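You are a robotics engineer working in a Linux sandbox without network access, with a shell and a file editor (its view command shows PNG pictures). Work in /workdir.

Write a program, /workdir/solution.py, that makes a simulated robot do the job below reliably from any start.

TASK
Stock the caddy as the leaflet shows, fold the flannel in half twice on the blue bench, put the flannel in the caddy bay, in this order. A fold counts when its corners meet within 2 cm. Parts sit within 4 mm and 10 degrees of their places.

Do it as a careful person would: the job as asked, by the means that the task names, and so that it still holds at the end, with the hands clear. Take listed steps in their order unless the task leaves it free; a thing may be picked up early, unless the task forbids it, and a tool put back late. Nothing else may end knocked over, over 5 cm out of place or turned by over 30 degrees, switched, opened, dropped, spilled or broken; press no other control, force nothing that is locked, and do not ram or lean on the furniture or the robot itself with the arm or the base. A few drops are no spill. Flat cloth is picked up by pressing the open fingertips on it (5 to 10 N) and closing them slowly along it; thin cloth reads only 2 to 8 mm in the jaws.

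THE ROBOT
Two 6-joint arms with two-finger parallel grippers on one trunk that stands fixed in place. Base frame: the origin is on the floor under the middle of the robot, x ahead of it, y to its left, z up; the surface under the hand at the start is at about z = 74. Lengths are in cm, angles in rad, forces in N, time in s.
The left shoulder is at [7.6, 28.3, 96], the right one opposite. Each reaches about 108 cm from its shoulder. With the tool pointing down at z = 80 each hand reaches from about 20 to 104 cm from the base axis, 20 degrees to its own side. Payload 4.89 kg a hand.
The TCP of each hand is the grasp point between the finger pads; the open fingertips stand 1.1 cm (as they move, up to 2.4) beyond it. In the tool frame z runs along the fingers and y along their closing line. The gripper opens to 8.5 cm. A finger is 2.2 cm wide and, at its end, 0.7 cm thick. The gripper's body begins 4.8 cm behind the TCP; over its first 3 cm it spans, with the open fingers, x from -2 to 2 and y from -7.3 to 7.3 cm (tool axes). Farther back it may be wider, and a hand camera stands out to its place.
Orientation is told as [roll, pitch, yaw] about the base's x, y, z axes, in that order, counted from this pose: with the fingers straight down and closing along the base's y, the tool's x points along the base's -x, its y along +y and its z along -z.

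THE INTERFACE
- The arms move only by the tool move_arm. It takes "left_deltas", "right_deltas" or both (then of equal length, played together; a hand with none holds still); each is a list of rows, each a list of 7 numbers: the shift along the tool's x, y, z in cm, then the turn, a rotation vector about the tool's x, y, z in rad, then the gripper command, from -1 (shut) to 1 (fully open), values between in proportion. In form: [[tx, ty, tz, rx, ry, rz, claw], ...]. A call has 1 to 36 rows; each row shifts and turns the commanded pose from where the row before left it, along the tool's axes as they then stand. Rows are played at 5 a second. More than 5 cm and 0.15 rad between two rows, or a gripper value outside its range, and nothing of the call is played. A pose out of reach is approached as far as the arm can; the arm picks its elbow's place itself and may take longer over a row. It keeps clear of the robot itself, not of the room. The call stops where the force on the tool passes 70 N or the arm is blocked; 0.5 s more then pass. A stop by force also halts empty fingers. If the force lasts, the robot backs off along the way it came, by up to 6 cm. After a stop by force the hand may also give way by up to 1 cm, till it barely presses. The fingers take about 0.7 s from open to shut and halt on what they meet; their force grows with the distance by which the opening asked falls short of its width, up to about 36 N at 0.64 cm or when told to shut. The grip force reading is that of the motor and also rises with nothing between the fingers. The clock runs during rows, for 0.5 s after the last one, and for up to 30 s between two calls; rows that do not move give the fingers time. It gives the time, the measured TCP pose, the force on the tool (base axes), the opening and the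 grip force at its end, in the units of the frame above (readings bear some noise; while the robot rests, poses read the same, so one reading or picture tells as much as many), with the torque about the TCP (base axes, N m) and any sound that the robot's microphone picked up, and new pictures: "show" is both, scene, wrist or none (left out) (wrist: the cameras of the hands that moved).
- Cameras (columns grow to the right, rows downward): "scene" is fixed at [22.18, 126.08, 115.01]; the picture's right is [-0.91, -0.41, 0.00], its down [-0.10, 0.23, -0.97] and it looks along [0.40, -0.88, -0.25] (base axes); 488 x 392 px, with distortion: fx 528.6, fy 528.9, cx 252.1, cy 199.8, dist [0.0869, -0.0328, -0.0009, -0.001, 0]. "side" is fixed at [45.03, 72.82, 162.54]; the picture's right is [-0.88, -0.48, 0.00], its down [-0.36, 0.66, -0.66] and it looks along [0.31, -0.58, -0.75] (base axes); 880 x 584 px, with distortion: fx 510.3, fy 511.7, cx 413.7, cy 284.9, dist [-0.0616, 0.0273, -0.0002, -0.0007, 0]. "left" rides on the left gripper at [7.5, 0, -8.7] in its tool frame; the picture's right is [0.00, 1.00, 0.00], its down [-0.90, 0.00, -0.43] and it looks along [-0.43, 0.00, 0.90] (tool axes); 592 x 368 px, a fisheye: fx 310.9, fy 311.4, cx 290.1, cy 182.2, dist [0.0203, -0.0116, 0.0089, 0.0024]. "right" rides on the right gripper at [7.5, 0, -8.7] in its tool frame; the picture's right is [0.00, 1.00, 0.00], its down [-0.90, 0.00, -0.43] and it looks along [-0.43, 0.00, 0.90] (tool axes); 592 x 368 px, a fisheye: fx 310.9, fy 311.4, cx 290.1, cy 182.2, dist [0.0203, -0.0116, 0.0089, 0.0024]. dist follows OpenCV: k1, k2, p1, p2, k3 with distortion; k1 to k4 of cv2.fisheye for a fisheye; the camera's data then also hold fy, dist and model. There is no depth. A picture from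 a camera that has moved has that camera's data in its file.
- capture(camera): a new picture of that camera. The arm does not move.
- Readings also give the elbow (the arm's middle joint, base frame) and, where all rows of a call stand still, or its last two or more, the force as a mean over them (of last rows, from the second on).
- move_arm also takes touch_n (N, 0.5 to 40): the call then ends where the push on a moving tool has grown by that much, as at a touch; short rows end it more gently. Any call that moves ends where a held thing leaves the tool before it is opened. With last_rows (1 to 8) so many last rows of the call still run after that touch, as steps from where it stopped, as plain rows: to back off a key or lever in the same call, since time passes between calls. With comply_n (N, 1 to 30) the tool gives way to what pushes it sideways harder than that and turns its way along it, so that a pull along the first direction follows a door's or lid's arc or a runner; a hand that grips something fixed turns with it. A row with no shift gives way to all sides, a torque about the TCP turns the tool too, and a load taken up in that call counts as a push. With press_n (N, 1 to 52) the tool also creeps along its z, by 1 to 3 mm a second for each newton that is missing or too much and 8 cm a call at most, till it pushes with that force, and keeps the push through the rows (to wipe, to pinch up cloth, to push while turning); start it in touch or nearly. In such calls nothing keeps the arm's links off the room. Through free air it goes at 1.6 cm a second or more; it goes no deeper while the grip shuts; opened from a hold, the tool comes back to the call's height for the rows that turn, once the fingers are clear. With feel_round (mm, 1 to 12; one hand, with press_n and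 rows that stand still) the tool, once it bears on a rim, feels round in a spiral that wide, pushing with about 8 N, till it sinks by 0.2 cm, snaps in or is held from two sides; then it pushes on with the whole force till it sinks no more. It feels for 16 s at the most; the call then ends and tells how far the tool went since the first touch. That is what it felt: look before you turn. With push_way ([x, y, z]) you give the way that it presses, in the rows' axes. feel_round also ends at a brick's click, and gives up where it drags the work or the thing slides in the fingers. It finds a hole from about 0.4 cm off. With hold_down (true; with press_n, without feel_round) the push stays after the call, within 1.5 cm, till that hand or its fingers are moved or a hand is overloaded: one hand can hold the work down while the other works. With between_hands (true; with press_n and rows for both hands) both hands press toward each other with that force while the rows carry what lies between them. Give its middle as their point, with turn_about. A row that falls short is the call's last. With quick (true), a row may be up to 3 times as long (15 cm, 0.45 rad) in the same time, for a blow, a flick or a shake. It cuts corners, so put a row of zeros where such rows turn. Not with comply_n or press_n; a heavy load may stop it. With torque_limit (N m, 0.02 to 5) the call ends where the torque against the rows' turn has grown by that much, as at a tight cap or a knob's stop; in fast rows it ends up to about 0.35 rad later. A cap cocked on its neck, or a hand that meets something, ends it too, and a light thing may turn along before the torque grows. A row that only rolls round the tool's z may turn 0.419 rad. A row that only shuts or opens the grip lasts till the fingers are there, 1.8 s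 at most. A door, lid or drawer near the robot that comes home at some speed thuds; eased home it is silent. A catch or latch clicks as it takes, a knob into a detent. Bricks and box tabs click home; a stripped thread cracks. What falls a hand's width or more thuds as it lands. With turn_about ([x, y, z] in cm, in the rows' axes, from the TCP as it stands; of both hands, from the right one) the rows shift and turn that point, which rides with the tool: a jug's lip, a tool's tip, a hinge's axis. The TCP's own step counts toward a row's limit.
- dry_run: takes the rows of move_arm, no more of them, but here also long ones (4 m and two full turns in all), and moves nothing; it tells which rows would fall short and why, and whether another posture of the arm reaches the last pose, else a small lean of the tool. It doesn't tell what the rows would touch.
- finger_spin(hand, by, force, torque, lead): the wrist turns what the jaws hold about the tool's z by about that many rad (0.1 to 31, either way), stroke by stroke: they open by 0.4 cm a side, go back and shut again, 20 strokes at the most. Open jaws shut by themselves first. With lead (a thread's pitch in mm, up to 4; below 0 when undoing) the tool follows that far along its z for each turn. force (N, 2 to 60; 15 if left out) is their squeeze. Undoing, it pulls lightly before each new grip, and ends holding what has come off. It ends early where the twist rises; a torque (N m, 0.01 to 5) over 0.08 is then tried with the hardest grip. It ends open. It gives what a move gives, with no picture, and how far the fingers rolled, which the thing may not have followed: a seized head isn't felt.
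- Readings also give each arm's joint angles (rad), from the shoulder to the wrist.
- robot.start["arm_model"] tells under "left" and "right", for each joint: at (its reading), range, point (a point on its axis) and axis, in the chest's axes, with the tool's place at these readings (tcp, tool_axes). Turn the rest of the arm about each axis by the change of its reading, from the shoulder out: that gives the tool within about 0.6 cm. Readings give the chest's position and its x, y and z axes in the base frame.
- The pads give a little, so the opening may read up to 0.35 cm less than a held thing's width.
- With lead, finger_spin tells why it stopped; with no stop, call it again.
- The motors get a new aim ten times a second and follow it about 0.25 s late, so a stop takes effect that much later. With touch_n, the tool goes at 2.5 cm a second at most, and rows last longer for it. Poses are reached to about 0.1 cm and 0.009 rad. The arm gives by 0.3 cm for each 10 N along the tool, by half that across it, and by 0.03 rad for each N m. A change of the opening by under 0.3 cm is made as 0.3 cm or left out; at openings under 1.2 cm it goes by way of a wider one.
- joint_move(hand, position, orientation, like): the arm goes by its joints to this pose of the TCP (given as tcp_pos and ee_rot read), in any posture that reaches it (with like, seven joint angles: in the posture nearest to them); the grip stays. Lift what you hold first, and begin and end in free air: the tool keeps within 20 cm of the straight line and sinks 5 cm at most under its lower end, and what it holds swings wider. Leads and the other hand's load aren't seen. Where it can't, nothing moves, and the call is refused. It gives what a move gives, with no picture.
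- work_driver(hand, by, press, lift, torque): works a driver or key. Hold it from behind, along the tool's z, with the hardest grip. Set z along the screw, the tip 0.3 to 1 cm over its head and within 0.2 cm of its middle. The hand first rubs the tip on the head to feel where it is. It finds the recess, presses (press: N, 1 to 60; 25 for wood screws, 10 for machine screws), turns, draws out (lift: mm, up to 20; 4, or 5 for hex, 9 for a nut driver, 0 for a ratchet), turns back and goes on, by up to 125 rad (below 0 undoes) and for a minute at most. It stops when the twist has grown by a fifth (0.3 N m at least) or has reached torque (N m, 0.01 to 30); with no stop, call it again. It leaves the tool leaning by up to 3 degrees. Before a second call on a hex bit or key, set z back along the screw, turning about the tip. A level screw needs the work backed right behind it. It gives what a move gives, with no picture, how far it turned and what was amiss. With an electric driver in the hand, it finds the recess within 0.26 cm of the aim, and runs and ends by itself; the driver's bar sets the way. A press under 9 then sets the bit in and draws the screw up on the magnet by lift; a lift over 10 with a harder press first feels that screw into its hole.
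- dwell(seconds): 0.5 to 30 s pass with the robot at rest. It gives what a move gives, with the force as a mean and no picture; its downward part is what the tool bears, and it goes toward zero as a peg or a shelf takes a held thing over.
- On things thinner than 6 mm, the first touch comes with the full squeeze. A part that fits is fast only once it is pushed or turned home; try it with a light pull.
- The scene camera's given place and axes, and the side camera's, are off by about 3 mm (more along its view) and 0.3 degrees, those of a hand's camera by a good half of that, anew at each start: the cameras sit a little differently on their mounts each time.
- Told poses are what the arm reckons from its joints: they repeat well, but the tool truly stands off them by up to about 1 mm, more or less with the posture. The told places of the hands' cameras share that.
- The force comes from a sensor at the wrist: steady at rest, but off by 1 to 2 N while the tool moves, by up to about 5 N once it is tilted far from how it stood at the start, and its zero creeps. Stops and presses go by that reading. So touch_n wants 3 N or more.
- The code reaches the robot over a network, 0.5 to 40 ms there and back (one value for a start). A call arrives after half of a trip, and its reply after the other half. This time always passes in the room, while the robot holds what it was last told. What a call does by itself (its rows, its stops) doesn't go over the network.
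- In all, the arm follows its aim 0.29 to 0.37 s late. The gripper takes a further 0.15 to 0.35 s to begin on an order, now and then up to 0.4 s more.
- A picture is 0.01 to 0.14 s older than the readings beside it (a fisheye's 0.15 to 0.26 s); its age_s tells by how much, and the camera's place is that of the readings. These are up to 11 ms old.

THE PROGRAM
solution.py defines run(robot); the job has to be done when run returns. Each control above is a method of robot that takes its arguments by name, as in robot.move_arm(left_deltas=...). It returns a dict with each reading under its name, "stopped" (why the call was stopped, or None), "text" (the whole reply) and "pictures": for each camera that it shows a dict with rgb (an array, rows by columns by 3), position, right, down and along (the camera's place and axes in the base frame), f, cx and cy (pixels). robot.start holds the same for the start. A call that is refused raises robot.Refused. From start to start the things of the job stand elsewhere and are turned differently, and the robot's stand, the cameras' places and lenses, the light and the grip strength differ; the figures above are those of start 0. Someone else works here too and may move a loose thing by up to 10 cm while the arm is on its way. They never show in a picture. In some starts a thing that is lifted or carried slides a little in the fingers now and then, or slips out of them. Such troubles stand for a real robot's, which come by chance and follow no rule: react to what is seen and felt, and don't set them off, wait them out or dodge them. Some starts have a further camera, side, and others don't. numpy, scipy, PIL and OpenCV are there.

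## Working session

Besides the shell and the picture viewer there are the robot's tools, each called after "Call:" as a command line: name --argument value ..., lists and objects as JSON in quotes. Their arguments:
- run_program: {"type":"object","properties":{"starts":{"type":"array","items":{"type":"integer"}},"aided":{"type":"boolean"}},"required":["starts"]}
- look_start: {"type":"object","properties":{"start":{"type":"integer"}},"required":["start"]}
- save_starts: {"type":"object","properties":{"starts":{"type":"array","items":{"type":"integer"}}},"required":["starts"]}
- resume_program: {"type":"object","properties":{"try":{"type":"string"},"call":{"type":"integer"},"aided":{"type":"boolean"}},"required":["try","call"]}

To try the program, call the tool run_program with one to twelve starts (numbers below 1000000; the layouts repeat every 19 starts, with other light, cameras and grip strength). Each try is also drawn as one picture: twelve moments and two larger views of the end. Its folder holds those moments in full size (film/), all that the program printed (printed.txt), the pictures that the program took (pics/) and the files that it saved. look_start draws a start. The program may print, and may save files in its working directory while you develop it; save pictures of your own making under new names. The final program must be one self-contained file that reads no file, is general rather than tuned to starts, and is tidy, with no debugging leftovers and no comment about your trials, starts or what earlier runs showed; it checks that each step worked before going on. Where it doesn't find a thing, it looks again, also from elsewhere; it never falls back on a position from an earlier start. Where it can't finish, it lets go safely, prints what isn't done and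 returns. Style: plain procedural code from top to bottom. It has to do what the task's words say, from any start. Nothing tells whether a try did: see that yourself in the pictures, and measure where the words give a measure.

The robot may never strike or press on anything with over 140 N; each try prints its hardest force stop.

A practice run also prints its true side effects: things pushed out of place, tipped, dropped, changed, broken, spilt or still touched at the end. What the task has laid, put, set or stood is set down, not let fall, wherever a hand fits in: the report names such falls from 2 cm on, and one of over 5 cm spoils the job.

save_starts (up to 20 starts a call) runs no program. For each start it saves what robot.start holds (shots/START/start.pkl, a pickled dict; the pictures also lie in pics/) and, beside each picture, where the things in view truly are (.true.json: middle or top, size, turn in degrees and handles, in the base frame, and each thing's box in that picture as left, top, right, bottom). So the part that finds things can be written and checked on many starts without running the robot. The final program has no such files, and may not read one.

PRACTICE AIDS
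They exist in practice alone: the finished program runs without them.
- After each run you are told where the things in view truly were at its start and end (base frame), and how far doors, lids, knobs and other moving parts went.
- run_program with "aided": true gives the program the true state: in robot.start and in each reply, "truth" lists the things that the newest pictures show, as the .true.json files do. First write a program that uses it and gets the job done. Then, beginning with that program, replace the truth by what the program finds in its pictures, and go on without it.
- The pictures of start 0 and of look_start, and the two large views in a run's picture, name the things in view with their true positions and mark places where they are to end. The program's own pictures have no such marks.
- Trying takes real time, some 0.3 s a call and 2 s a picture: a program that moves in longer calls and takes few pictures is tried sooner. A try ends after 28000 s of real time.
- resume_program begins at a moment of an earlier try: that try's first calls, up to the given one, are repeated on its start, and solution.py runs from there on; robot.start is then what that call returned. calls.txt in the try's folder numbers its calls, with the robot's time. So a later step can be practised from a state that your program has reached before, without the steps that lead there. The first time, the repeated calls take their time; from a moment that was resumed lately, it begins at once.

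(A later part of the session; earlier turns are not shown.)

```bash
cd /workdir && cat src_old2/f_spread.py src_old2/g_fold.py; ls runs; cat lg.sh show.py
```

```text
# ---------------------------------------------------------------- handling the flannel

TIP = 2.4
LIP = 0.9
NIP = 2.4
HANG = 32.0
AHEAD = np.array([1.0, 0.0])


def tip_of(hand):
    return place_of(hand) + TIP * axes_of(hand)[:, 2]


def yaw_of(hand):
    return yaw_and_lean(axes_of(hand))[0]


def holds(hand):
    return state["asked"][hand] == 0 and opening(hand) > 0.045


def tip_pose(hand, xy, height, yaw):
    """The pose that has the fingertips there, leaning outward no more than the arm needs."""
    away = outward(hand, xy)
    for short in range(30):
        for lean in np.arange(0.0, min(0.6 + 0.03 * height, 1.1), 0.02):
            axes = tool_axes(yaw, lean * away)
            position = at_height(xy[:2] - short * away, BENCH_Z + height) - TIP * axes[:, 2]
            if spare_reach(hand, position, axes) > 1.5:
                return position, axes
    raise Trouble("the flannel is out of reach")


def carry(ways, step=2.5, rest=1):
    """Takes the fingertips through lists of (xy, height over the bench, yaw), and checks that the flannel came along."""
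    arrived = travel({hand: [tip_pose(hand, *point) for point in way] for hand, way in ways.items()}, step=step, rest=rest)
    if not all(holds(hand) for hand in ways):
        raise Trouble("the flannel slipped out of the fingers")
    if not arrived:
        raise Trouble("an arm was stopped while it carried the flannel")


def pinch_axes(hand, spot, yaw_wish=0.0):
    """Tool axes that close along the way into the cloth, as nearly as the arm can. None if it is out of reach."""
    best = (math.inf, None)
    for turn in np.radians(np.arange(-40, 41, 10)):
        for flip in (-math.pi / 2, math.pi / 2):
            yaw = wrap(bearing(spot["inward"]) + flip + turn)
            along = heading(yaw) * np.sign(heading(yaw) @ outward(hand, spot["tip"]))
            for lean in np.arange(0.0, 0.51, 0.05):
                axes = tool_axes(yaw, lean * along)
                position = at_height(spot["tip"] + 2.5 * spot["inward"], BENCH_Z + 3) - TIP * axes[:, 2]
                if abs(yaw) < 2.7 and spare_reach(hand, position, axes) > 1.0:
                    cost = abs(turn) + 2 * lean + 0.1 * abs(yaw - yaw_wish)
                    if cost < best[0]:
                        best = (cost, axes)
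                    break
    return best[1]


def look_closely(hand, spot):
    """The same spot of the outline, as the hand sees it from near."""
    points, real = flannel_outline([look(hand)])
    if "apex" in spot:
        alike = [corner for corner in find_corners(points, real)
                 if np.linalg.norm(corner["tip"] - spot["tip"]) < 2.0 and corner["inward"] @ spot["inward"] > 0.8]
        if alike:
            return {**spot, **alike[0]}
    distance = np.linalg.norm(points - spot["tip"], axis=1) + 10 * ~real
    if distance.min() > 2.5:
        raise Trouble("the flannel is not where it was")
    return {**spot, "tip": points[distance.argmin()]}


def hover(spots, axes):
    """Brings the hands over their spots and gives these as seen from there."""
    yaws = {hand: yaw_and_lean(axes[hand])[0] for hand in spots}
    travel({hand: [(*tip_pose(hand, spot["tip"] + 2.5 * heading(yaws[hand]) + spot["inward"], 11.0, yaws[hand]), 5.0)]
            for hand, spot in spots.items()}, rest=2)
    return {hand: look_closely(hand, spot) for hand, spot in spots.items()}


def pinch(hand, spot, axes, width=NIP, lip=LIP, press=6.0):
    """Presses both fingertips on the cloth just inside its edge and draws the outer one up to the inner one."""
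    inner = np.sign(axes[:2, 1] @ spot["inward"])
    closing = at_height(unit(axes[:2, 1]) * inner, 0.0)
    low = at_height(spot["tip"] + (lip + width / 2) * spot["inward"], BENCH_Z) - TIP * axes[:, 2]
    move(hand, low + UP * 4.0, axes, width, step=2.5)
    move(hand, low - UP * 0.8, axes, step=0.4, touch_n=4.0)
    start = place_of(hand)
    widths = [width, width, *np.linspace(width, 0.9, int(width / 0.5))[1:], 0.0, 0.0, 0.0]
    play({hand: [(start + closing * (width - opened) / 2, axes, opened) for opened in widths]}, press_n=press)
    log("PINCH", hand, spot["tip"], width, "h", round(start[2] - low[2], 2), "w", opening(hand), state["reply"][hand + "_grip_force"], "ypl", np.r_[yaw_and_lean(axes)])  #DEV
    state["pinch", hand] = {"inner": inner, "width": width, "depth": lip + width, "inward": spot["inward"]}
    return holds(hand) and opening(hand) < 1.6


def take(spots, yaw_wishes, width=NIP, lip=LIP):
    """Pinches the flannel at a spot for each hand. Where that fails it looks again and takes a wider pinch."""
    axes = {hand: pinch_axes(hand, spot, yaw_wishes[hand]) for hand, spot in spots.items()}
    for hand, spot in hover(spots, axes).items():
        for wider in (0.0, 1.0, 2.2):
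            if wider:
                travel({hand: [(None, None, width + wider), (place_of(hand) + UP * 3.0,)]}, rest=1)
                spot = hover({hand: spot}, axes)[hand]
            if pinch(hand, spot, axes[hand], width + wider, lip + wider / 3):
                break
        else:
            raise Trouble("the fingers did not catch the flannel")


def rise(*hands):
    """Takes the fingers off the cloth, wide open so that none of it stays on them."""
    travel({hand: [(place_of(hand) + UP * 2.0,), (place_of(hand) + UP * 3.5, None, 5.0)] for hand in hands}, step=1.0)
    travel({hand: [(*tip_pose(hand, tip_of(hand), 12.0, yaw_of(hand)), OPEN)] for hand in hands}, step=2.5)


def release(*hands):
    travel({hand: [(None, None, 1.5), (None, None, 3.0)] for hand in hands}, rest=2)
    rise(*hands)


def unpinch(*hands):
    """Presses each held tuck on the bench and strokes it flat again, by moving the outer finger outward."""
    for hand in hands:
        axes, grip = axes_of(hand), state["pinch", hand]
        closing = at_height(unit(axes[:2, 1]) * grip["inner"], 0.0)
        move(hand, place_of(hand) - UP * (tip_of(hand)[2] - BENCH_Z + 0.5), axes, step=0.3, touch_n=3.0)
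        start, width = place_of(hand), grip["width"] + 0.6
        widths = [0.0, 0.0, *np.linspace(0.7, width, int(width / 0.55)), width, width]
        play({hand: [(start - closing * opened / 2, axes, opened) for opened in widths]}, press_n=4.0)
        move(hand, place_of(hand) + UP * 1.5, axes, step=0.8)
    rise(*hands)


def best_place(footprint, sweep, reached):
    """Where a footprint lies clear and on the bench, with a clear sweep, and each hand reaches its point of it."""
    places = MAP_XY[::4, ::4].reshape(-1, 2)
    places = places[map_value(state["inside"], places, -9.0) > 0]
    room = map_value(state["room"], places[:, None] + np.vstack([footprint, sweep]), 9.0).min(1)
    inside = map_value(state["inside"], places[:, None] + footprint, -9.0).min(1)
    far = np.max([np.linalg.norm(places + offset - shoulder(hand)[:2], axis=1) for hand, offset in reached], 0)
    score = np.minimum(room, 5.0) + 2 * np.minimum(inside, 4.0) - 0.02 * far - 0.2 * np.maximum(far - 88, 0) - 2 * np.maximum(far - 97, 0)
    log("place", places[score.argmax()], room[score.argmax()], inside[score.argmax()], far[score.argmax()])  #DEV
    return places[score.argmax()]


def strip(way, runs, half_widths):
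    """Points that cover a shape which lies along `way` and has these half widths."""
    return np.array([run * way + side * across(way) for run in np.linspace(runs[0], runs[-1], 2 + int((runs[-1] - runs[0]) / 2))
                     for side in np.linspace(-1, 1, 11) * np.interp(run, runs, half_widths)])


def yaw_toward(hand, way):
    """The yaw, near the present one, that has the held cloth's interior lie along `way`."""
    yaw = wrap(bearing(way) - state["pinch", hand]["inner"] * math.pi / 2)
    return yaw if abs(yaw) < 2.2 else wrap(yaw + math.pi)


def draw_out(hand):
    """Lifts the flannel until it hangs free and lays it down drawn out long, across the bench. Gives the way it trails."""
    way = heading(1.35 * SIDE[hand])
    footprint = strip(way, (-38, -24, 0), (4, 9, 3))
    end = best_place(footprint, footprint, [(hand, np.zeros(2)), (hand, -22 * way), (OTHER[hand], -32 * way)])
    state["flannel"] = end - 17 * way
    yaw = yaw_toward(hand, -way)
    carry({hand: [(tip_of(hand), 18.0, yaw_of(hand)), (end - 18 * way, 42.0, yaw), (end - 41 * way, 42.0, yaw)]}, step=3.5, rest=2)
    ft("hang", True)  #DEV
    carry({hand: [(end - 22 * way, 21.0, yaw), (end - 4 * way, 4.0, yaw), (end, 1.0, yaw)]})
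    return -way


def span_held():
    return np.linalg.norm(tip_of("left") - tip_of("right"))


def pair_way(points, span, yaws):
    """Ways for two hands that hold the flannel `span` apart, from (xy of their middle, height)."""
    return {hand: [(xy + [0.0, SIDE[hand] * span / 2], height, yaws[hand]) for xy, height in points] for hand in HANDS}


def lift_pair():
    """Lifts the flannel with both hands, side by side, and pulls it taut between them. Gives the span and the hands' yaws."""
    turn = math.pi / 2 - bearing(tip_of("left") - tip_of("right"))
    yaws = {hand: np.clip(yaw_of(hand) + turn, -2.4, 2.4) for hand in HANDS}
    span = span_held() - 1.0
    over = state["lane"] + 12 * AHEAD
    middle = (tip_of("left") + tip_of("right"))[:2] / 2
    ways = pair_way([((middle + over) / 2, 26.0), (over, HANG + 1)], span, yaws)
    carry({hand: [(tip_of(hand)[:2] + 0.1 * (middle - tip_of(hand)[:2]), 7.0, yaw_of(hand))] + ways[hand] for hand in HANDS}, step=3.0)
    travel({hand: [tip_pose(hand, *way[0])] for hand, way in pair_way([(over, HANG + 1)], 44.0, yaws).items()}, step=0.25, touch_n=3.0)
    log("SPAN", span + 1.0, "->", span_held(), "w", [opening(h) for h in HANDS], yaws)  #DEV
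    return span_held() - 1.0, yaws


def lay_out(span, yaws, way, sheet):
    """Drags the hanging flannel onto the bench along `way`, as a whole sheet or as a triangle."""
    depth = 28.0 if sheet else 25.0
    footprint = strip(way, (-depth, -depth / 4, 3.0), (15.0, 15.0, 15.0) if sheet else (9.0, span / 2 + 5, span / 2 + 3))
    reached = [(hand, np.array([0.0, SIDE[hand] * span / 2]) - run * way) for hand in HANDS for run in (0.0, depth - 2)]
    end = best_place(footprint, footprint - 4.0 * way, reached)
    state["flannel"] = end - depth / 2 * way
    carry(pair_way([(end - (depth + 6) * way, HANG)], span, yaws), step=3.0, rest=3)
    ft("hang", True)  #DEV
    carry(pair_way([(end - 19 * way, 16.5), (end - 3 * way, 3.5), (end + 0.5 * way, 2.0), (end, 0.9)], span, yaws), step=2.0)


def free_edges(points, real):
    """Spots on the outline that keep off its corners, so that no corner gets creased."""
    tips = np.array([corner["tip"] for corner in find_corners(points, real)] + [[0.0, 0.0]])
    return [edge_spot(points, index) for index in range(0, len(points), 10)
            if real[np.arange(index - 10, index + 10) % len(real)].all() and np.linalg.norm(tips - points[index], axis=1).min() > 4.0]


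def within_reach(hand, spot):
    clear = min(map_value(state[name], spot["tip"][None])[0] for name in ("room", "inside")) > 1.5
    return clear and SIDE[hand] * spot["tip"][1] > -28 and pinch_axes(hand, spot) is not None


def beside(corner):
    """A place on the straighter of a corner's two edges, well clear of its tip."""
    return corner["apex"] + 7.0 * corner["arms"][np.argmax(corner["lengths"])]


def nearest_spot(hand, points, real, aim):
    spots = sorted(free_edges(points, real), key=lambda spot: np.linalg.norm(spot["tip"] - aim))
    return next((spot for spot in spots if within_reach(hand, spot)), None)


def spread(points, real):
    """Takes the flannel near two opposite corners and lays it down with one fold, so that corners stand out."""
    corners = find_corners(points, real)
    aim = beside(corners[0]) if corners else points[points[:, 0].argmin()]
    hand = "left" if aim[1] > -5 else "right"
    spot = nearest_spot(hand, points, real, aim) or nearest_spot(hand := OTHER[hand], points, real, aim)
    for tries_left in (2, 1, 0):
        if spot is None:
            raise Trouble("no edge of the flannel is in reach")
        park(OTHER[hand])
        take({hand: spot}, {hand: 0.0}, 3.0, 1.5)
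        way, held, hand = draw_out(hand), tip_of(hand)[:2], OTHER[hand]
        travel({hand: [(*watching_pose(hand, held + 30 * way, 32.0), OPEN)]}, step=4.8, rest=2)
        points, real = flannel_outline([look(hand)])
        farthest = points[((points - held) @ way).argmax()]
        corners = [corner for corner in find_corners(points, real) if np.linalg.norm(corner["tip"] - farthest) < 3.0]
        spot = nearest_spot(hand, points, real, beside(corners[0]) if corners else farthest - 5.0 * way)
        length = np.linalg.norm(farthest - held)
        log("KITE", length, farthest, [(c["tip"], round(c["score"], 1), c["lengths"]) for c in corners], spot and spot["tip"]); ft("kite")  #DEV
        if spot is not None and length > (31 if tries_left else 26):
            break
        release(OTHER[hand])
    else:
        raise Trouble("the flannel does not draw out")
    take({hand: spot}, {hand: 0.0}, 3.0, 1.5)
    lay_out(*lift_pair(), AHEAD, sheet=False)
    release(*HANDS)


def lower_flannel():
    """After a mishap: lays down what the hands still hold and takes them up."""
    holding = [hand for hand in HANDS if holds(hand)]
    empty = [hand for hand in HANDS if hand not in holding]
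    if empty:
        travel({hand: [(None, None, 3.0)] for hand in empty if state["asked"][hand] < 3.0} or {empty[0]: [()]}, rest=2)
        travel({hand: [(*tip_pose(hand, tip_of(hand), max(tip_of(hand)[2] - BENCH_Z, 12.0), yaw_of(hand)), OPEN)] for hand in empty}, step=2.0)
        park(*empty)
    if holding and tip_of(holding[0])[2] > BENCH_Z + 4:
        state["flannel"] = state["lane"] + 12 * AHEAD
        apart = min(span_held(), 26.0) / 2 * (len(holding) - 1)
        travel({hand: [tip_pose(hand, state["lane"] + [run, apart * SIDE[hand]], height, yaw_of(hand))
                       for run, height in ((6.0, HANG), (20.0, 3.0))] for hand in holding}, step=2.5)
    if holding:
        release(*holding)


# ---------------------------------------------------------------- folding the flannel

def edge_pairs(points, real):
    """A corner and the farthest place of an edge that starts at it, as (merit, the two spots, whether both are corners)."""
    corners, pairs = find_corners(points, real), []
    for corner in corners:
        for index, arm in enumerate(corner["arms"]):
            if corner["score"] < 0.2 or corner["lengths"][index] < 3.5:
                continue
            for other in corners:
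                gap = other["apex"] - corner["apex"]
                if abs(np.linalg.norm(gap) - SHEET + 0.6) < 1.5 and unit(gap) @ arm > 0.96 and unit(gap) @ other["arms"][1 - index] < -0.96:
                    pairs.append((corner["score"] + 2.0 + other["score"], (corner, other), True))
            run, off = (points - corner["apex"]) @ arm, (points - corner["apex"]) @ across(arm)
            facing = np.array([across(unit(way)) for way in np.roll(points, -10, 0) - np.roll(points, 10, 0)]) @ corner["arms"][1 - index]
            onward = real & (np.abs(off) < 0.4 + 0.05 * run) & (facing > 0.9) & (run < SHEET - 5)
            if onward.any() and run[onward].max() > 20:
                far = np.argmax(run * onward)
                pairs.append((corner["score"] + 0.1 * (run[far] - SHEET), (corner, edge_spot(points, far)), False))
    return pairs


def choose_pair(points, real, trailing):
    """The best two spots of one edge that the hands can take: (spots, the way into the cloth along x, both are corners)."""
    flat = cv2.contourArea(points.astype(np.float32)) > 0.9 * SHEET ** 2
    choices = []
    for merit, pair, corners in edge_pairs(points, real):
        spots = dict(zip(HANDS, sorted(pair, key=lambda spot: -spot["tip"][1])))
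        gap = spots["left"]["tip"] - spots["right"]["tip"]
        inward = AHEAD * np.sign(-across(gap) @ (pair[0]["inward"] + pair[1]["inward"]))
        if gap[1] > 15 and all(within_reach(hand, spot) for hand, spot in spots.items()):
            choices.append((merit + (3.0 * inward[0] if flat else -1.0 * inward @ trailing), spots, inward, corners))
    choices.sort(key=lambda choice: -choice[0])
    log("choices", flat, round(cv2.contourArea(points.astype(np.float32))), [(round(c[0], 1), c[1]["left"]["tip"], c[1]["right"]["tip"], c[2][0], c[3]) for c in choices[:4]])  #DEV
    return choices[0][1:] if choices else None


def lay_half(near, way, offsets, yaws):
    """Lays the hanging flannel down along `way` from `near` on, and brings its held end most of the way back."""
    def ways(*points):
        return {hand: [(near + run * way + offsets[hand], height, yaws[hand]) for run, height in points] for hand in offsets}

    carry(ways((-6.0, HANG - 1)), step=3.0, rest=3)
    ft("hang", True)  #DEV
    carry(ways((10.0, 17.0), (22.0, 7.0)), step=2.0)
    ft("laid", True)  #DEV
    carry(ways((19.0, 9.0), (14.0, 10.5), (8.5, 8.0)), step=1.5, rest=2)


def lower_corner(hand, expected, inward):
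    """The corner of the lower layer that the hand sees near this place, or None."""
    found = [corner for corner in find_corners(*flannel_outline([look(hand)]))
             if np.linalg.norm(corner["apex"] - expected) < 6.0 and corner["inward"] @ inward > 0.85]
    log("target", hand, expected, [(c["apex"], round(c["score"], 1), round(c["blunt"], 1), round(c["angle"], 2)) for c in found]); ft("half way")  #DEV
    return found[0] if found else None


def bring_down(ends, way, yaws):
    """Lowers the held end onto these places and lets go of it."""
    carry({hand: [(end + 2.5 * way, 5.0, yaws[hand]), (end - 0.6 * way, 2.2, yaws[hand]), (end, 0.9, yaws[hand])]
           for hand, end in ends.items()}, step=1.2)
    log("ends", ends); ft("down", True)  #DEV
    unpinch(*ends)


def fold_sheet(span, yaws):
    """Folds the flannel that hangs by two corners. Tells whether its other two corners were where they belong."""
    offsets = {hand: np.array([0.0, SIDE[hand] * span / 2]) for hand in HANDS}
    near = state["lane"]
    state["flannel"] = near + 8 * AHEAD
    lay_half(near, AHEAD, offsets, yaws)
    corners = {hand: lower_corner(hand, near + [0.0, SIDE[hand] * SHEET / 2], unit([1.0, -SIDE[hand]])) for hand in HANDS}
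    if None in corners.values() or abs(np.linalg.norm(corners["left"]["apex"] - corners["right"]["apex"]) - SHEET + 0.5) > 1.6:
        carry(pair_way([(near + 12 * AHEAD, HANG)], span, yaws), step=3.0)
        return False
    middle = (corners["left"]["apex"] + corners["right"]["apex"]) / 2
    along = unit(corners["left"]["apex"] - corners["right"]["apex"])
    way = -across(along)
    ends = {hand: middle + SIDE[hand] * along * (span + 0.4) / 2 + way * state["pinch", hand]["depth"] * math.sqrt(0.5) for hand in HANDS}
    bring_down(ends, way, {hand: yaws[hand] + bearing(way) for hand in HANDS})
    return True


def fit_box(points):
    """The rectangle that the outline follows: its middle, the way of its sides that lie nearest to y, its sizes across and along that."""
    (x, y), _, degrees = cv2.minAreaRect(points.astype(np.float32))
    along = heading(math.pi / 2 + wrap(math.radians(degrees), math.pi / 2))
    frame = np.array([-across(along), along])
    local = (points - [x, y]) @ frame.T
    half = np.abs(local).max(0)
    sides = np.array([[np.median(local[(sign * local[:, axis] > half[axis] / 2) & (np.abs(local[:, 1 - axis]) < 0.7 * half[1 - axis]), axis])
                       for sign in (-1, 1)] for axis in (0, 1)])
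    return np.array([x, y]) + sides.mean(1) @ frame, along, sides[:, 1] - sides[:, 0]


def check_fold(size):
    """Looks whether the flannel lies as a neat rectangle of this size, and gives that."""
    points, _ = overview()
    middle, along, sizes = fit_box(points)
    corners = middle + box_points(*[(-side / 2, side / 2) for side in sizes], (0,))[:, :2] @ np.array([-across(along), along])
    gaps = [np.linalg.norm(points - corner, axis=1).min() for corner in corners]
    log("BOX", middle, along, sizes, np.array(gaps))  #DEV
    if np.abs(sizes - size).max() > 1.8 or max(gaps) > 2.5:
        raise Trouble("the fold is not neat")
    return middle, along, sizes


def first_fold():
    """Spreads the flannel until two neighbouring corners lie free, and folds it by them."""
    trailing, lifts = -AHEAD, 0
    for _ in range(6):
        points, real = overview()
        choice = choose_pair(points, real, trailing) if lifts < 3 else None
        keep("round")  #DEV
        if choice is None:
            spread(points, real)
            trailing, lifts = -AHEAD, 0
            continue
        spots, inward, corners = choice
        turn = bearing(spots["left"]["tip"] - spots["right"]["tip"]) - math.pi / 2
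        take(spots, {hand: turn + SIDE[hand] * inward[0] * math.pi / 4 for hand in HANDS})
        span, yaws = lift_pair()
        whole = span + 1.0 + sum(state["pinch", hand]["depth"] for hand in HANDS) * math.sqrt(0.5)
        if corners and inward[0] > 0 and abs(whole - SHEET) < 1.5 and fold_sheet(span, yaws):
            return check_fold((SHEET / 2, SHEET))
        lay_out(span, yaws, -inward, sheet=True)
        unpinch(*HANDS)
        trailing, lifts = inward, lifts + 1
    raise Trouble("the flannel does not spread")


def second_fold(middle, along, sizes):
    """Takes both layers at the middle of the right end, and folds that end onto the other one."""
    way = across(AHEAD)
    park("left")
    take({"right": {"tip": middle - along * sizes[1] / 2, "inward": along}}, {"right": 0.0}, 3.0)
    inside = (tip_of("right")[:2] - middle) @ -across(along) + sizes[0] / 2
    yaw = yaw_toward("right", way)
    half = strip(way, (0.0, 16.0), (8.0, 8.0))
    near = best_place(half, strip(way, (-6.0, 22.0), (9.0, 9.0)), [("right", 22 * way), ("left", -5 * way)])
    state["flannel"] = near + 8 * way
    held = tip_of("right")[:2]
    carry({"right": [(held + 4 * along, 9.0, yaw_of("right")), (held + 12 * along, HANG - 1, yaw)]}, step=3.0)
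    lay_half(near, way, {"right": np.zeros(2)}, {"right": yaw})
    corner = lower_corner("right", near - inside * AHEAD, unit(AHEAD + way))
    if corner is None:
        raise Trouble("the flannel's lower end is not square")
    way = heading(bearing(corner["inward"]) + math.pi / 4)
    end = corner["apex"] - inside * across(way) + state["pinch", "right"]["depth"] * way
    bring_down({"right": end}, way, {"right": yaw_toward("right", way)})
    return check_fold((SHEET / 2, SHEET / 2))


def put_in_bay(middle, along, sizes):
    """Takes the folded flannel by its four corners, so that they stay together, and lays it in the middle of the bay."""
    inward = unit(along - across(along))
    corner = middle - sizes[1] / 2 * along + sizes[0] / 2 * across(along)
    park("left")
    take({"right": {"tip": corner, "apex": corner, "inward": inward}}, {"right": -math.pi / 4}, 3.0)
    bay, floor = from_caddy(state["caddy"], BAY_MIDDLE)[:2], 0.5
    way = heading(state["caddy"][2] - math.pi / 4)
    length = np.linalg.norm(sizes) - state["pinch", "right"]["depth"]
    end = bay + (length - np.linalg.norm(sizes) / 2) * way
    yaw, held = yaw_toward("right", -way), tip_of("right")[:2]
    carry({"right": [(held + 3 * inward, 7.0, yaw_of("right")), (held + 9 * inward, length + 7, yaw_of("right"))]}, step=2.0)
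    ft("lifted", True)  #DEV
    carry({"right": [(end - (length + 1) * way, length + 7, yaw), (end - (length + 1) * way, length + 2, yaw)]}, step=2.0, rest=3)
    ft("over bay", True)  #DEV
    carry({"right": [(end - 0.55 * length * way, floor + 0.62 * length, yaw), (end - 2 * way, floor + 3.5, yaw),
                     (end + 0.5 * way, floor + 2.4, yaw), (end, floor + 1.4, yaw)]}, step=1.5)
    ft("in bay", True)  #DEV
    unpinch("right")
    view_from_above("right", bay, 22.0)
    ft("END")  #DEV


def find_flannel():
    views = survey()
    note_room(views)
    points, _ = flannel_outline(views)
    state["flannel"] = points.mean(0)
    state["lane"] = best_place(strip(AHEAD, (0.0, 16.0), (15.0, 15.0)), strip(AHEAD, (-4.0, 20.0), (15.0, 15.0)),
                               [(hand, np.array([20.0, SIDE[hand] * 13])) for hand in HANDS])


def fold_and_stow():
    find_flannel()
    for _ in range(3):
        try:
            box = first_fold()
            state["box"] = box; keep("fold 1")  #DEV
            box = second_fold(*box)
            state["box"] = box; keep("fold 2")  #DEV
            put_in_bay(*box)
            return
        except Trouble as trouble:
            log("TROUBLE", trouble)  #DEV
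            if state.get("once"): ft("trouble", True); look("left"); look("right"); raise  #DEV
            lower_flannel()
    raise Trouble("the flannel is not folded and in the bay")


002_start0
003_start0
003_start1
003_start10
003_start11
003_start2
003_start3
003_start4
003_start5
003_start6
003_start7
003_start8
003_start9
004_start5
005_start0
005_start1
005_start5
005_start7
006_start0
007_start0
008_start0
009_start0
010_start0
011_start0
011_start1
011_start10
011_start12
011_start2
011_start3
011_start4
011_start5
012_start0
013_start0
014_start0
015_start0
016_start0
017_start0
018_start0
019_start0
#!/bin/bash
# compact log: lg.sh rundir [regex]
sed 's/stopped in row \([0-9]*\).*/STOP\1/; s/err \[[^]]*\] [0-9.]* //; s/  */ /g; s/np.float64//g; s/array//g' $1/log.txt | grep -v " look " | grep -E "${2:-.}" | cut -c1-${3:-230}
import cv2,glob,sys,os
from mont import mont
d=sys.argv[1] if len(sys.argv)>1 and sys.argv[1]!='-' else sorted(glob.glob('runs/*'))[-1]
fs=sorted(glob.glob(d+'/pics/*.png'))
sel=sys.argv[2] if len(sys.argv)>2 else ':'
fs=eval('fs[%s]'%sel) if ':' in sel else [fs[int(i)] for i in sel.split(',')]
def im(f):
    i=cv2.imread(f)
    i=cv2.resize(i[110:420,150:650],(592,368)) if 'side' in f else cv2.resize(i[60:300,60:446],(592,368)) if 'scene' in f else i
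    i=cv2.convertScaleAbs(i,alpha=1.25); cv2.putText(i,os.path.basename(f)[:-4],(4,16),0,0.55,(0,255,255),1); return i
mont('v/a.png',[im(f) for f in fs],int(sys.argv[3]) if len(sys.argv)>3 else 3,float(sys.argv[4]) if len(sys.argv)>4 else 0.75)
```

```bash
cd /workdir && ls runs/019_start0 runs/019_start0/pics; tail -30 runs/019_start0/log.txt | cut -c1-400; tail -12 runs/019_start0/calls.txt | cut -c1-400
```

```text
runs/019_start0:
calls.txt
film
film.png
log.txt
pics
printed.txt
s0339.pkl
solution.py
v0338.pkl
v0339.pkl
v0344.pkl
v0352.pkl

runs/019_start0/pics:
377_right.json
377_right.png
382_scene.json
382_scene.png
385_scene.json
385_scene.png
387_scene.json
387_scene.png
391_left.json
391_left.png
392_right.json
392_right.png
397_right.json
397_right.png
399_scene.json
399_scene.png
402_scene.json
402_scene.png
404_scene.json
404_scene.png
405_right.json
405_right.png
[556|330|67]    mv right [84.35 -0.54 92.53] err [-0.03  0.04 -0.25] 0.009 ypl [-0.08  0.01  0.  ] F [0.2, -0.1, 0.0] M [1.5 5.9 2. ] w 0.31 11.6   
[559|331|76]    mv right [82.55 11.63 91.75] err [-0.06  0.02  0.02] 0.010 ypl [0.   0.17 0.12] F [0.4, -1.4, -0.5] M [-15.1   4.    1.1] w 0.31 11.9   
[559|332|77] FT hang [[90.7, 10.7, 74.4], [87.8, 8.0, 77.7], [85.7, 7.7, 78.5], [91.0, 13.1, 79.5]] open 0.1 top 92.3 sides [5.6 5.2 2.3 7.6] [7.1 6.3]
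[564|333|108]    mv right [ 82.97 -11.27  77.36] err [-0.03 -0.02  0.11] 0.009 ypl [-0.   -0.01  0.55] F [0.3, -0.7, 0.5] M [-2.   5.  -0.5] w 0.31 10.9   
[564|334|109] FT laid [[90.8, 5.0, 74.2], [88.2, -1.9, 74.9], [89.8, -2.6, 74.1], [90.5, 0.9, 76.4]] open 0.26 top 78.1 sides [4.7 7.4 1.9 4.2] [7.7 3.9]
[566|335|116]    mv right [ 82.94 -11.26  77.72] err [-0.03  0.01 -0.04] 0.008 ypl [-0.   -0.    0.55] F [0.1, -1.4, 0.3] M [-10.    1.2   1.9] w 2.8 0.1   
[569|336|123]    mv right [ 83.01 -10.04  89.24] err [ 0.07 -0.04 -0.16] 0.001 ypl [-0.  0.  0.] F [0.2, -0.3, 0.1] M [-2.  3.  2.] w 8.51 0.1   
[572|337|128]    mv left [ 78.71   7.93 108.93] err [-0.11  0.02 -0.06] 0.005 ypl [ 0.    0.05 -0.02] F [-0.4, -0.3, 0.0] M [-3.  -6.   0.2] w 8.51 0.0   
[572|337|128]    mv right [ 80.35 -14.78 109.22] err [-0.06  0.03  0.07] 0.002 ypl [-0.  0.  0.] F [0.3, -0.6, 0.2] M [-7.  5.  1.] w 8.51 0.0   
[572|338|130]    look left
[572|339|131]    look right
[572|339|131] FT overview [[90.8, 5.0, 74.2], [88.2, -1.9, 74.9], [89.8, -2.6, 74.1], [90.5, 1.0, 76.3]] open 0.27 top 78.1 sides [4.5 7.4 1.9 4.3] [7.7 4. ]
[572|339|131] BOX [83.16 -3.38] [-0.02  1.  ] [16.04 15.81] [0.06 2.74 0.48 0.71]
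[572|339|131] KEEP fold2 339
[577|340|135]    mv left [ 46.28  50.11 103.83] err [ 0.28  0.11 -0.17] 0.007 ypl [-0.    0.   -0.01] F [-0.5, -0.5, -0.5] M [-6.  -6.  -0.9] w 8.51 0.0   
[580|341|139]    mv right [83.2  -9.84 79.45] err [-0.09 -0.05  0.06] 0.006 ypl [ 0.03  0.   -0.08] F [0.4, -0.1, 0.1] M [2.9 5.2 1.6] w 4.23 0.1   
[583|342|148]    mv right [83.33 -9.77 76.85] err [0.04 0.02 1.06] 0.006 ypl [ 0.03  0.   -0.08] F [0.4, 0.3, 1.2] M [2.9 3.2 1.8] w 4.23 0.5 stopped in row 12 (right hand): the force on the tool changed by as much as was asked; the commanded pose now  {'touch_n': 3.0} 
[587|343|163]    mv right [83.44 -9.76 76.92] err [0.11 0.01 0.07] 0.004 ypl [ 0.02  0.01 -0.08] F [1.3, -0.8, 7.6] M [2.8 8.1 0.3] w 0.39 35.7  {'press_n': 8.0} 
[587|343|163] PINCH right [83.45 -9.95] 4.2 h 0.46 w 0.39 35.7 ypl [ 0.02  0.01 -0.08]
[587|344|164]    look right
[587|344|164] FT pinched [[90.3, 3.8, 74.1], [88.2, -2.9, 74.8], [90.0, -3.4, 74.1], [90.3, -0.7, 76.7]] open 0.23 top 78.4 sides [5.2 7.1 2.  3.8] [7.2 3.6]
[591|345|188]    mv right [83.17 -4.22 97.7 ] err [-0.01  0.06 -0.51] 0.010 ypl [ 0.02 -0.01 -0.  ] F [0.4, -0.1, -0.2] M [4.9 5.1 3. ] w 0.36 35.8   
[591|346|188] FT lifted [[90.2, -3.0, 81.6], [85.6, -6.1, 86.1], [83.3, -7.2, 85.1], [90.0, -1.6, 86.5]] open 0.11 top 98.3 sides [5.1 7.1 2.7 8.8] [8.8 6.3]
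[594|347|202]    mv right [ 86.19 -32.31  98.31] err [-0.01 -0.01  0.1 ] 0.008 ypl [-0.    0.   -0.01] F [0.1, 0.1, -0.1] M [8.  3.  0.9] w 0.31 35.5   
[596|348|208]    mv right [ 86.27 -30.72  93.87] err [ 0.07  0.08 -0.04] 0.008 ypl [-0.   -0.    0.01] F [0.4, 0.1, 0.4] M [ 9.   4.  -0.9] w 0.31 35.3   
[596|349|209] FT hang [[93.1, -29.9, 77.7], [88.6, -32.6, 82.3], [86.4, -33.7, 81.3], [93.0, -28.4, 82.6]] open 0.11 top 94.5 sides [5.1 7.  2.7 8.6] [8.5 6.1]
[600|350|232]    mv right [ 86.14 -47.02  80.55] err [-0.06  4.02  2.44] 0.061 ypl [0.01 0.01 0.34] F [0.4, -1.0, 0.4] M [-0.   4.1  0.4] w 0.31 35.8 stopped in row 17 (right hand): the arm was blocked (forearm on something outside); the commanded pose is now   
[600|350|232] END an arm was stopped while it carried the flannel
[600|351|232] FT trouble [[94.3, -33.5, 74.7], [91.0, -40.5, 75.3], [89.3, -38.6, 75.2], [93.7, -37.9, 76.7]] open 0.23 top 81.0 sides [4.9 7.8 2.6 4.7] [7.2 4. ]
[600|352|234]    look right
341 580.2 s move_arm
342 583.1 s move_arm
343 587.3 s move_arm
344 587.3 s capture
345 591.3 s move_arm
346 591.3 s capture
347 594.5 s move_arm
348 596.4 s move_arm
349 596.4 s capture
350 600.2 s move_arm
351 600.3 s capture
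352 600.3 s capture
```

```bash
cd /workdir && grep -n "blocked" runs/*/log.txt | cut -c1-330 | head -20; python3 -c "
import cv2
i=cv2.imread('runs/019_start0/pics/404_scene.png'); cv2.imwrite('v/a.png',cv2.resize(i,None,fx=2,fy=2))"; ls runs/019_start0/film
```

```text
runs/011_start10/log.txt:353:[416|270|639]    mv left [84.85 -3.27 93.48] err [-0.07  0.04  0.04] 0.037 ypl [-0.15  0.13 -0.08] F [1.0, 0.3, 0.5] w 3.04 0.1 stopped in row 1 (left hand): the arm was blocked (arm near the other arm); the commanded pose is now the meas  
runs/011_start10/log.txt:354:[416|270|639]    mv right [ 82.65 -12.97 109.04] err [-0.12 -0.04  0.04] 0.050 ypl [-0.    0.05  0.02] F [-0.9, 0.2, -0.5] w 8.48 0.0 stopped in row 1 (left hand): the arm was blocked (arm near the other arm); the commanded pose is now the meas  
runs/011_start10/log.txt:371:[432|280|665]    mv left [84.7  -3.41 93.44] err [-0.09  0.04 -0.01] 0.038 ypl [-0.16  0.14 -0.08] F [1.3, -0.1, 0.6] w 3.04 0.0 stopped in row 1 (left hand): the arm was blocked (arm near the other arm); the commanded pose is now the meas  
runs/011_start10/log.txt:372:[432|280|665]    mv right [ 82.67 -13.06 109.03] err [-0.11 -0.03 -0.  ] 0.053 ypl [-0.    0.05  0.01] F [-0.9, 0.3, -0.8] w 8.48 0.0 stopped in row 1 (left hand): the arm was blocked (arm near the other arm); the commanded pose is now the meas  
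runs/011_start10/log.txt:389:[448|290|688]    mv left [84.92 -3.48 93.48] err [-0.1   0.06  0.02] 0.043 ypl [-0.15  0.14 -0.08] F [1.0, 0.3, 0.9] w 3.04 0.2 stopped in row 1 (left hand): the arm was blocked (arm near the other arm); the commanded pose is now the meas  
runs/011_start10/log.txt:390:[448|290|688]    mv right [ 82.58 -13.12 109.16] err [-0.13 -0.02 -0.  ] 0.056 ypl [-0.    0.05  0.02] F [0.1, 0.5, 0.0] w 8.48 0.1 stopped in row 1 (left hand): the arm was blocked (arm near the other arm); the commanded pose is now the meas  
runs/011_start10/log.txt:407:[464|300|710]    mv left [84.66 -3.4  93.41] err [-0.08  0.04 -0.01] 0.037 ypl [-0.19  0.14 -0.08] F [1.1, 0.3, 1.1] w 3.0 0.1 stopped in row 1 (left hand): the arm was blocked (arm near the other arm); the commanded pose is now the meas  
runs/011_start10/log.txt:408:[464|300|710]    mv right [ 82.6  -13.09 109.02] err [-0.1  -0.04 -0.01] 0.048 ypl [-0.    0.05  0.02] F [0.2, 0.2, -0.5] w 8.48 0.1 stopped in row 1 (left hand): the arm was blocked (arm near the other arm); the commanded pose is now the meas  
runs/011_start10/log.txt:425:[478|310|728]    mv left [84.82 -3.42 93.68] err [-0.06  0.06  0.02] 0.036 ypl [-0.17  0.13 -0.08] F [0.7, 0.0, 0.1] w 3.04 0.0 stopped in row 1 (left hand): the arm was blocked (arm near the other arm); the commanded pose is now the meas  
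runs/011_start10/log.txt:426:[478|310|728]    mv right [ 82.68 -13.03 109.04] err [-0.12 -0.02  0.02] 0.050 ypl [-0.    0.05  0.01] F [0.3, 0.3, 0.1] w 8.48 0.0 stopped in row 1 (left hand): the arm was blocked (arm near the other arm); the commanded pose is now the meas  
runs/011_start10/log.txt:443:[494|320|750]    mv left [84.8  -3.49 93.54] err [-0.09  0.05  0.03] 0.039 ypl [-0.18  0.14 -0.08] F [1.6, -0.1, 0.8] w 3.0 0.0 stopped in row 1 (left hand): the arm was blocked (arm near the other arm); the commanded pose is now the meas  
runs/011_start10/log.txt:444:[494|320|750]    mv right [ 82.75 -13.14 108.84] err [-0.12 -0.04  0.02] 0.046 ypl [-0.    0.04  0.02] F [-0.2, 0.0, -0.6] w 8.48 0.1 stopped in row 1 (left hand): the arm was blocked (arm near the other arm); the commanded pose is now the meas  
runs/011_start3/log.txt:358:[400|272|571]    mv left [92.7  11.04 89.13] err [-0.06  0.03  0.03] 0.032 ypl [-0.3   0.14 -0.05] F [0.5, 0.0, 0.1] w 3.05 0.0 stopped in row 1 (left hand): the arm was blocked (arm near the other arm); the commanded pose is now the meas  
runs/011_start3/log.txt:359:[400|272|571]    mv right [ 83.17   2.71 106.92] err [-0.15 -0.1  -0.05] 0.080 ypl [-0.    0.26  0.15] F [0.0, 0.3, -0.2] w 8.53 0.1 stopped in row 1 (left hand): the arm was blocked (arm near the other arm); the commanded pose is now the meas  
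runs/011_start3/log.txt:376:[418|282|586]    mv left [92.57 11.18 89.66] err [-0.01  0.03  0.04] 0.018 ypl [-0.33  0.13 -0.05] F [0.5, -0.2, 0.0] w 3.0 0.0 stopped in row 1 (left hand): the arm was blocked (arm near the other arm); the commanded pose is now the meas  
runs/011_start3/log.txt:377:[418|282|586]    mv right [ 83.37   2.79 106.91] err [-0.12 -0.04 -0.01] 0.060 ypl [-0.01  0.26  0.14] F [-0.4, 1.1, -0.7] w 8.53 0.0 stopped in row 1 (left hand): the arm was blocked (arm near the other arm); the commanded pose is now the meas  
runs/017_start0/log.txt:62:[602|348|306]    mv right [ 86.19 -47.53  81.73] err [-0.01  5.7   3.62] 0.082 ypl [ 0.   -0.01  0.32] F [0.6, -0.7, 0.6] M [-3.  12.3  0.9] w 0.31 11.3 stopped in row 18 (right hand): the arm was blocked (forearm on something outside); the commanded pose is now   
runs/019_start0/log.txt:34:[600|350|232]    mv right [ 86.14 -47.02  80.55] err [-0.06  4.02  2.44] 0.061 ypl [0.01 0.01 0.34] F [0.4, -1.0, 0.4] M [-0.   4.1  0.4] w 0.31 35.8 stopped in row 17 (right hand): the arm was blocked (forearm on something outside); the commanded pose is now   
00_534s.png
01_553s.png
02_553s.png
03_559s.png
04_564s.png
05_564s.png
06_591s.png
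07_591s.png
08_596s.png
09_600s.png
10_600s.png
11_600s.png
```

View /workdir/v/a.png

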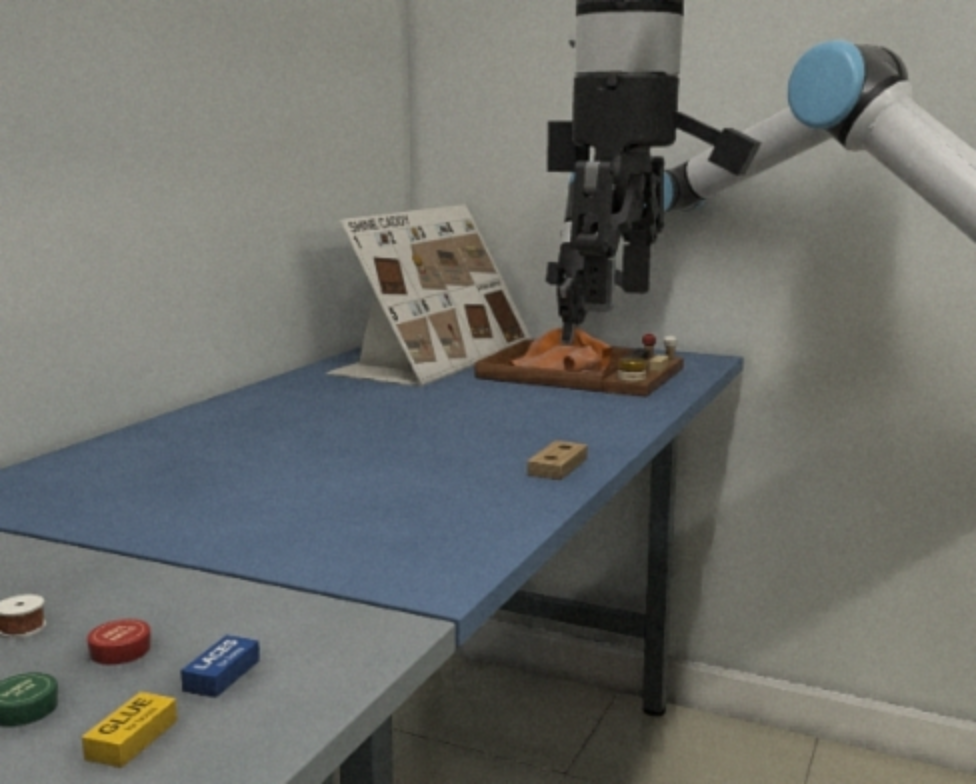

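View /workdir/start0/pics/000_side.png

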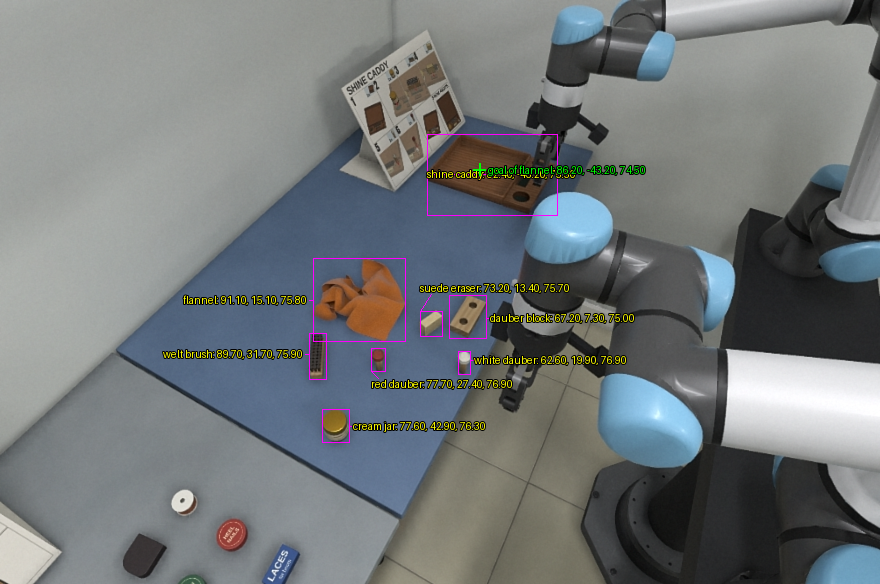

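```bash
cd /workdir
./lg.sh runs/017_start0 "FT|BOX|PINCH|SPAN|place" | head -24; cat dev/e14.py dev/e16.py; cat build.py
```

```text
[515|313|55] PINCH left [77.35 -5.12] 3.4 h 0.06 w 0.2 12.4 ypl [-1.47 0. -0. ]
[515|313|55] PINCH right [ 79.41 -25. ] 3.4 h 0.08 w 0.25 10.3 ypl [1.68 0. 0. ]
[519|315|68] SPAN 20.0 -> 20.7 w [0.17, 0.25] [-1.57 1.57]
[519|315|68] place [77. 0.] room 5.8 inside 16.2 far 100
[522|317|80] FT hang [[98.1, 13.0, 74.2], [100.1, -14.1, 76.6], [102.7, -13.7, 77.8], [101.1, 11.8, 75.5]] open 0.1 top 92.6 sides [ 3.5 27.3 2.9 25.7] [27.3 25.9]
[527|319|103] FT laid [[93.9, 13.4, 74.3], [91.4, -15.1, 75.0], [90.7, -14.5, 76.2], [92.5, 11.9, 76.5]] open 0.49 top 76.5 sides [ 3. 28.6 1.5 26.5] [28.1 27.1]
[534|324|122] FT overview [[93.9, 13.4, 74.3], [91.4, -15.1, 75.0], [90.7, -14.5, 76.2], [92.5, 11.9, 76.5]] open 0.5 top 76.5 sides [ 3. 28.6 1.5 26.5] [28.1 27.1]
[534|324|122] BOX [84.43 -0.56] [0.08 1. ] [16.29 28.76] [0.32 0.47 0.51 0.3 ]
[552|328|159] PINCH right [84.49 -0.58] 3.4 h 0.14 w 0.2 18.1 ypl [-0.08 -0. -0. ]
[552|328|159] place [ 83. -10.] room 5.0 inside 15.2 far 93
[557|331|176] FT hang [[90.5, 13.5, 74.2], [80.8, -5.2, 75.0], [90.6, 6.8, 78.0], [85.7, 9.6, 76.3]] open 0.22 top 90.7 sides [ 6.5 21.1 15.8 5.9] [ 7.7 15.6]
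[561|333|197] FT laid [[85.4, 14.1, 74.1], [80.6, -6.0, 74.1], [89.1, 1.9, 77.1], [88.4, 0.8, 78.8]] open 0.3 top 78.8 sides [14.4 20.7 12. 2.1] [13.1 11.4]
[569|338|209] FT overview [[85.4, 14.1, 74.1], [80.6, -6.0, 74.1], [89.2, 2.1, 77.1], [88.5, 1.0, 78.8]] open 0.3 top 78.8 sides [14.3 20.7 12.2 2.1] [12.9 11.6]
[569|338|209] BOX [83.73 0.11] [-0.34 0.94] [14.01 21.18] [2.03 4.03 2.93 0.56]
[588|342|255] PINCH right [86.99 -8.68] 4.2 h 0.24 w 0.36 12.2 ypl [ 0.34 0.03 -0.08]
[593|344|274] FT lifted [[84.2, 8.4, 74.1], [82.0, -10.0, 75.0], [93.0, -0.6, 93.2], [87.6, 2.0, 92.7]] open 0.13 top 102.0 sides [20. 18.6 23.3 6. ] [22.9 22.1]
[598|347|289] FT hang [[89.4, -19.5, 74.6], [84.6, -29.8, 74.3], [93.8, -28.3, 88.4], [90.2, -24.5, 88.3]] open 0.15 top 97.8 sides [14.6 11.4 16.9 5.2] [16.9 16. ]
[602|349|306] FT trouble [[89.2, -20.4, 74.1], [84.7, -29.9, 74.1], [94.3, -41.5, 74.6], [92.6, -39.9, 76.9]] open 0.3 top 81.4 sides [20. 10.5 15.1 3.3] [21.7 13. ]
def tp(xy, h, yaw, lean=(0, 0)):
    axes = tool_axes(yaw, np.array(lean, float))
    return at_height(xy, BENCH_Z + h) - TIP * axes[:, 2], axes

def shot(tag, *hands):
    ft(tag, True)
    for h in hands: look(h)

def nip(spots, yaws, width, press):
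    travel({h: [(*tp(spots[h], 8, yaws[h]), width), tp(spots[h], 2.2, yaws[h])] for h in spots}, rest=1)
    for h in spots: move(h, *tp(spots[h], -0.6, yaws[h]), step=0.3, touch_n=3.0)
    play({h: [(*state["pose"][h], width)] * 4 for h in spots}, press_n=press)
    play({h: [(*state["pose"][h], w) for w in [*np.arange(width, 0.8, -0.35), 0, 0, 0]] for h in spots}, press_n=press)
    log("PINCH", [opening(h) for h in spots], [tip_of(h) for h in spots])

def lay(ends, yaws, way, L, tag):
    def w(*pts): return {h: [tp(ends[h] - run * way, ht, yaws[h], -way * tilt) for run, ht, tilt in pts] for h in ends}
    travel(w((L + 6, L + 2.5, 0)), step=2.5, rest=3)
    shot(tag + " hang")
    travel(w((0.55 * L + 3, 0.6 * L, 0.2), (3, 2.5, 0.6), (0, 1.3, 0.6)), step=1.5, rest=1)
    shot(tag + " laid")
    travel({h: [(None, None, 1.2), (place_of(h) + UP * 0.5, None, 2.6)] for h in ends}, rest=3)
    travel({h: [(place_of(h) - 3.5 * axes_of(h)[:, 2] + UP * 0.5,), (*tp(ends[h], 14, yaws[h]), OPEN)] for h in ends}, step=1.5)
    shot(tag + " released")

def run(robot):
    restore(robot, "014_start0/s0309.pkl")
    c0, c1 = np.array([60.69, -2.17]), np.array([63.74, -31.37]); al = unit(c0 - c1); w = -across(al)
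    mid = (c0 + c1) / 2 + 16.3 * w
    spots = {h: mid + SIDE[h] * 10 * al for h in HANDS}
    yaws = {h: bearing(w) - SIDE[h] * math.pi / 2 for h in HANDS}
    nip(spots, yaws, 3.6, 8.0)
    travel({h: [tp(spots[h], 18.5, yaws[h])] for h in HANDS}, step=2.0, rest=2)
    shot("lifted")
    travel({h: [tp(spots[h] + 3 * SIDE[h] * al, 18.5, yaws[h])] for h in HANDS}, step=0.2, touch_n=3.0)
    span = span_held() - 0.8; log("SPAN", span)
    yaws = {h: -SIDE[h] * math.pi / 2 for h in HANDS}
    lay({h: np.array([73.0, -11 + SIDE[h] * span / 2]) for h in HANDS}, yaws, -AHEAD, 15.0, "fold1")
    state["flannel"] = np.array([80.0, -11])
    points, _ = overview()
    middle, along, sizes = fit_box(points); log("BOX", middle, along, sizes); keep("fold1")
    park("left")
    yaw = bearing(along) - math.pi / 2
    nip({"right": middle}, {"right": yaw}, 4.0, 9.0)
    look("right")
    travel({"right": [tp(middle, 6, yaw)]}, step=2.0, rest=2)
    shot("lift 6", "right")
    travel({"right": [tp(middle, 17, yaw)]}, step=2.0, rest=2)
    shot("lifted")
    lay({"right": np.array([82.0, 4.0])}, {"right": 0.0}, across(AHEAD), 13.5, "fold2")
    state["flannel"] = np.array([82.0, -3])
    points, _ = overview()
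    middle, along, sizes = fit_box(points); log("BOX", middle, along, sizes); keep("fold2")
def unp(width):
    play({"right": [(*state["pose"]["right"], w) for w in [0, *np.arange(0.8, width + 0.6, 0.5)]]}, press_n=3.0)
    move("right", place_of("right") + UP * 4, step=1.5)

def run(robot):
    restore(robot, "017_start0/s0324.pkl"); state["lenient"] = True
    middle, along, sizes = state["box"]; way = -across(along); crease = middle - way * sizes[0] / 2
    park("left"); R = "right"
    for s, width, press in ((8, 7.0, 4.0), (4.0, 6.0, 4.0)):
        log("EXP", s, width, press)
        pinch({R: pinch_pose(R, crease + s * way, along)}, width, press); look(R); ft("pinched", True)
        unp(width); look(R); ft("restored")
    pinch({R: pinch_pose(R, crease + 1.6 * way, along)}, 5.5, 6.0); look(R); ft("pinched", True)
    p = place_of(R)
    move(R, p + UP * 2.5, step=1.0, rest=1); look(R); ft("lift", True)
    travel({R: [(None, None, 2.0), (None, None, 5.0), (p + UP * 6,)]}, rest=1); look(R); ft("released", True)
    pinch({R: pinch_pose(R, crease + 7.5 * way, along)}, 5.0, 4.0); look(R); ft("pinched"); keep("two")
    length = sizes[1] / 2 - 2.0; end = np.array([83.0, -10.0])
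    carry({"right": [(middle, length + 4.0, yaw_of("right"))]}, step=2.0); ft("lifted", True)
    lay_down({"right": end}, {"right": 0.0}, -LEFT, length)
    state["flannel"] = end + 7 * LEFT
    state["box"] = check_fold((sizes[0], sizes[1] / 2)); keep("fold2")
import sys,glob
def build(extra=None,final=False):
    t=''.join(open(f).read() for f in sorted(glob.glob('/workdir/src/*.py')))
    if extra: t+='\n\n'+open(extra).read()
    if final: t=''.join(l for l in t.splitlines(True) if '#DEV' not in l)
    return t
if __name__=='__main__':
    a=sys.argv[1] if len(sys.argv)>1 else None
    t=build(None if a in(None,'final') else a,a=='final'); compile(t,'solution.py','exec'); open('/workdir/solution.py','w').write(t)
```

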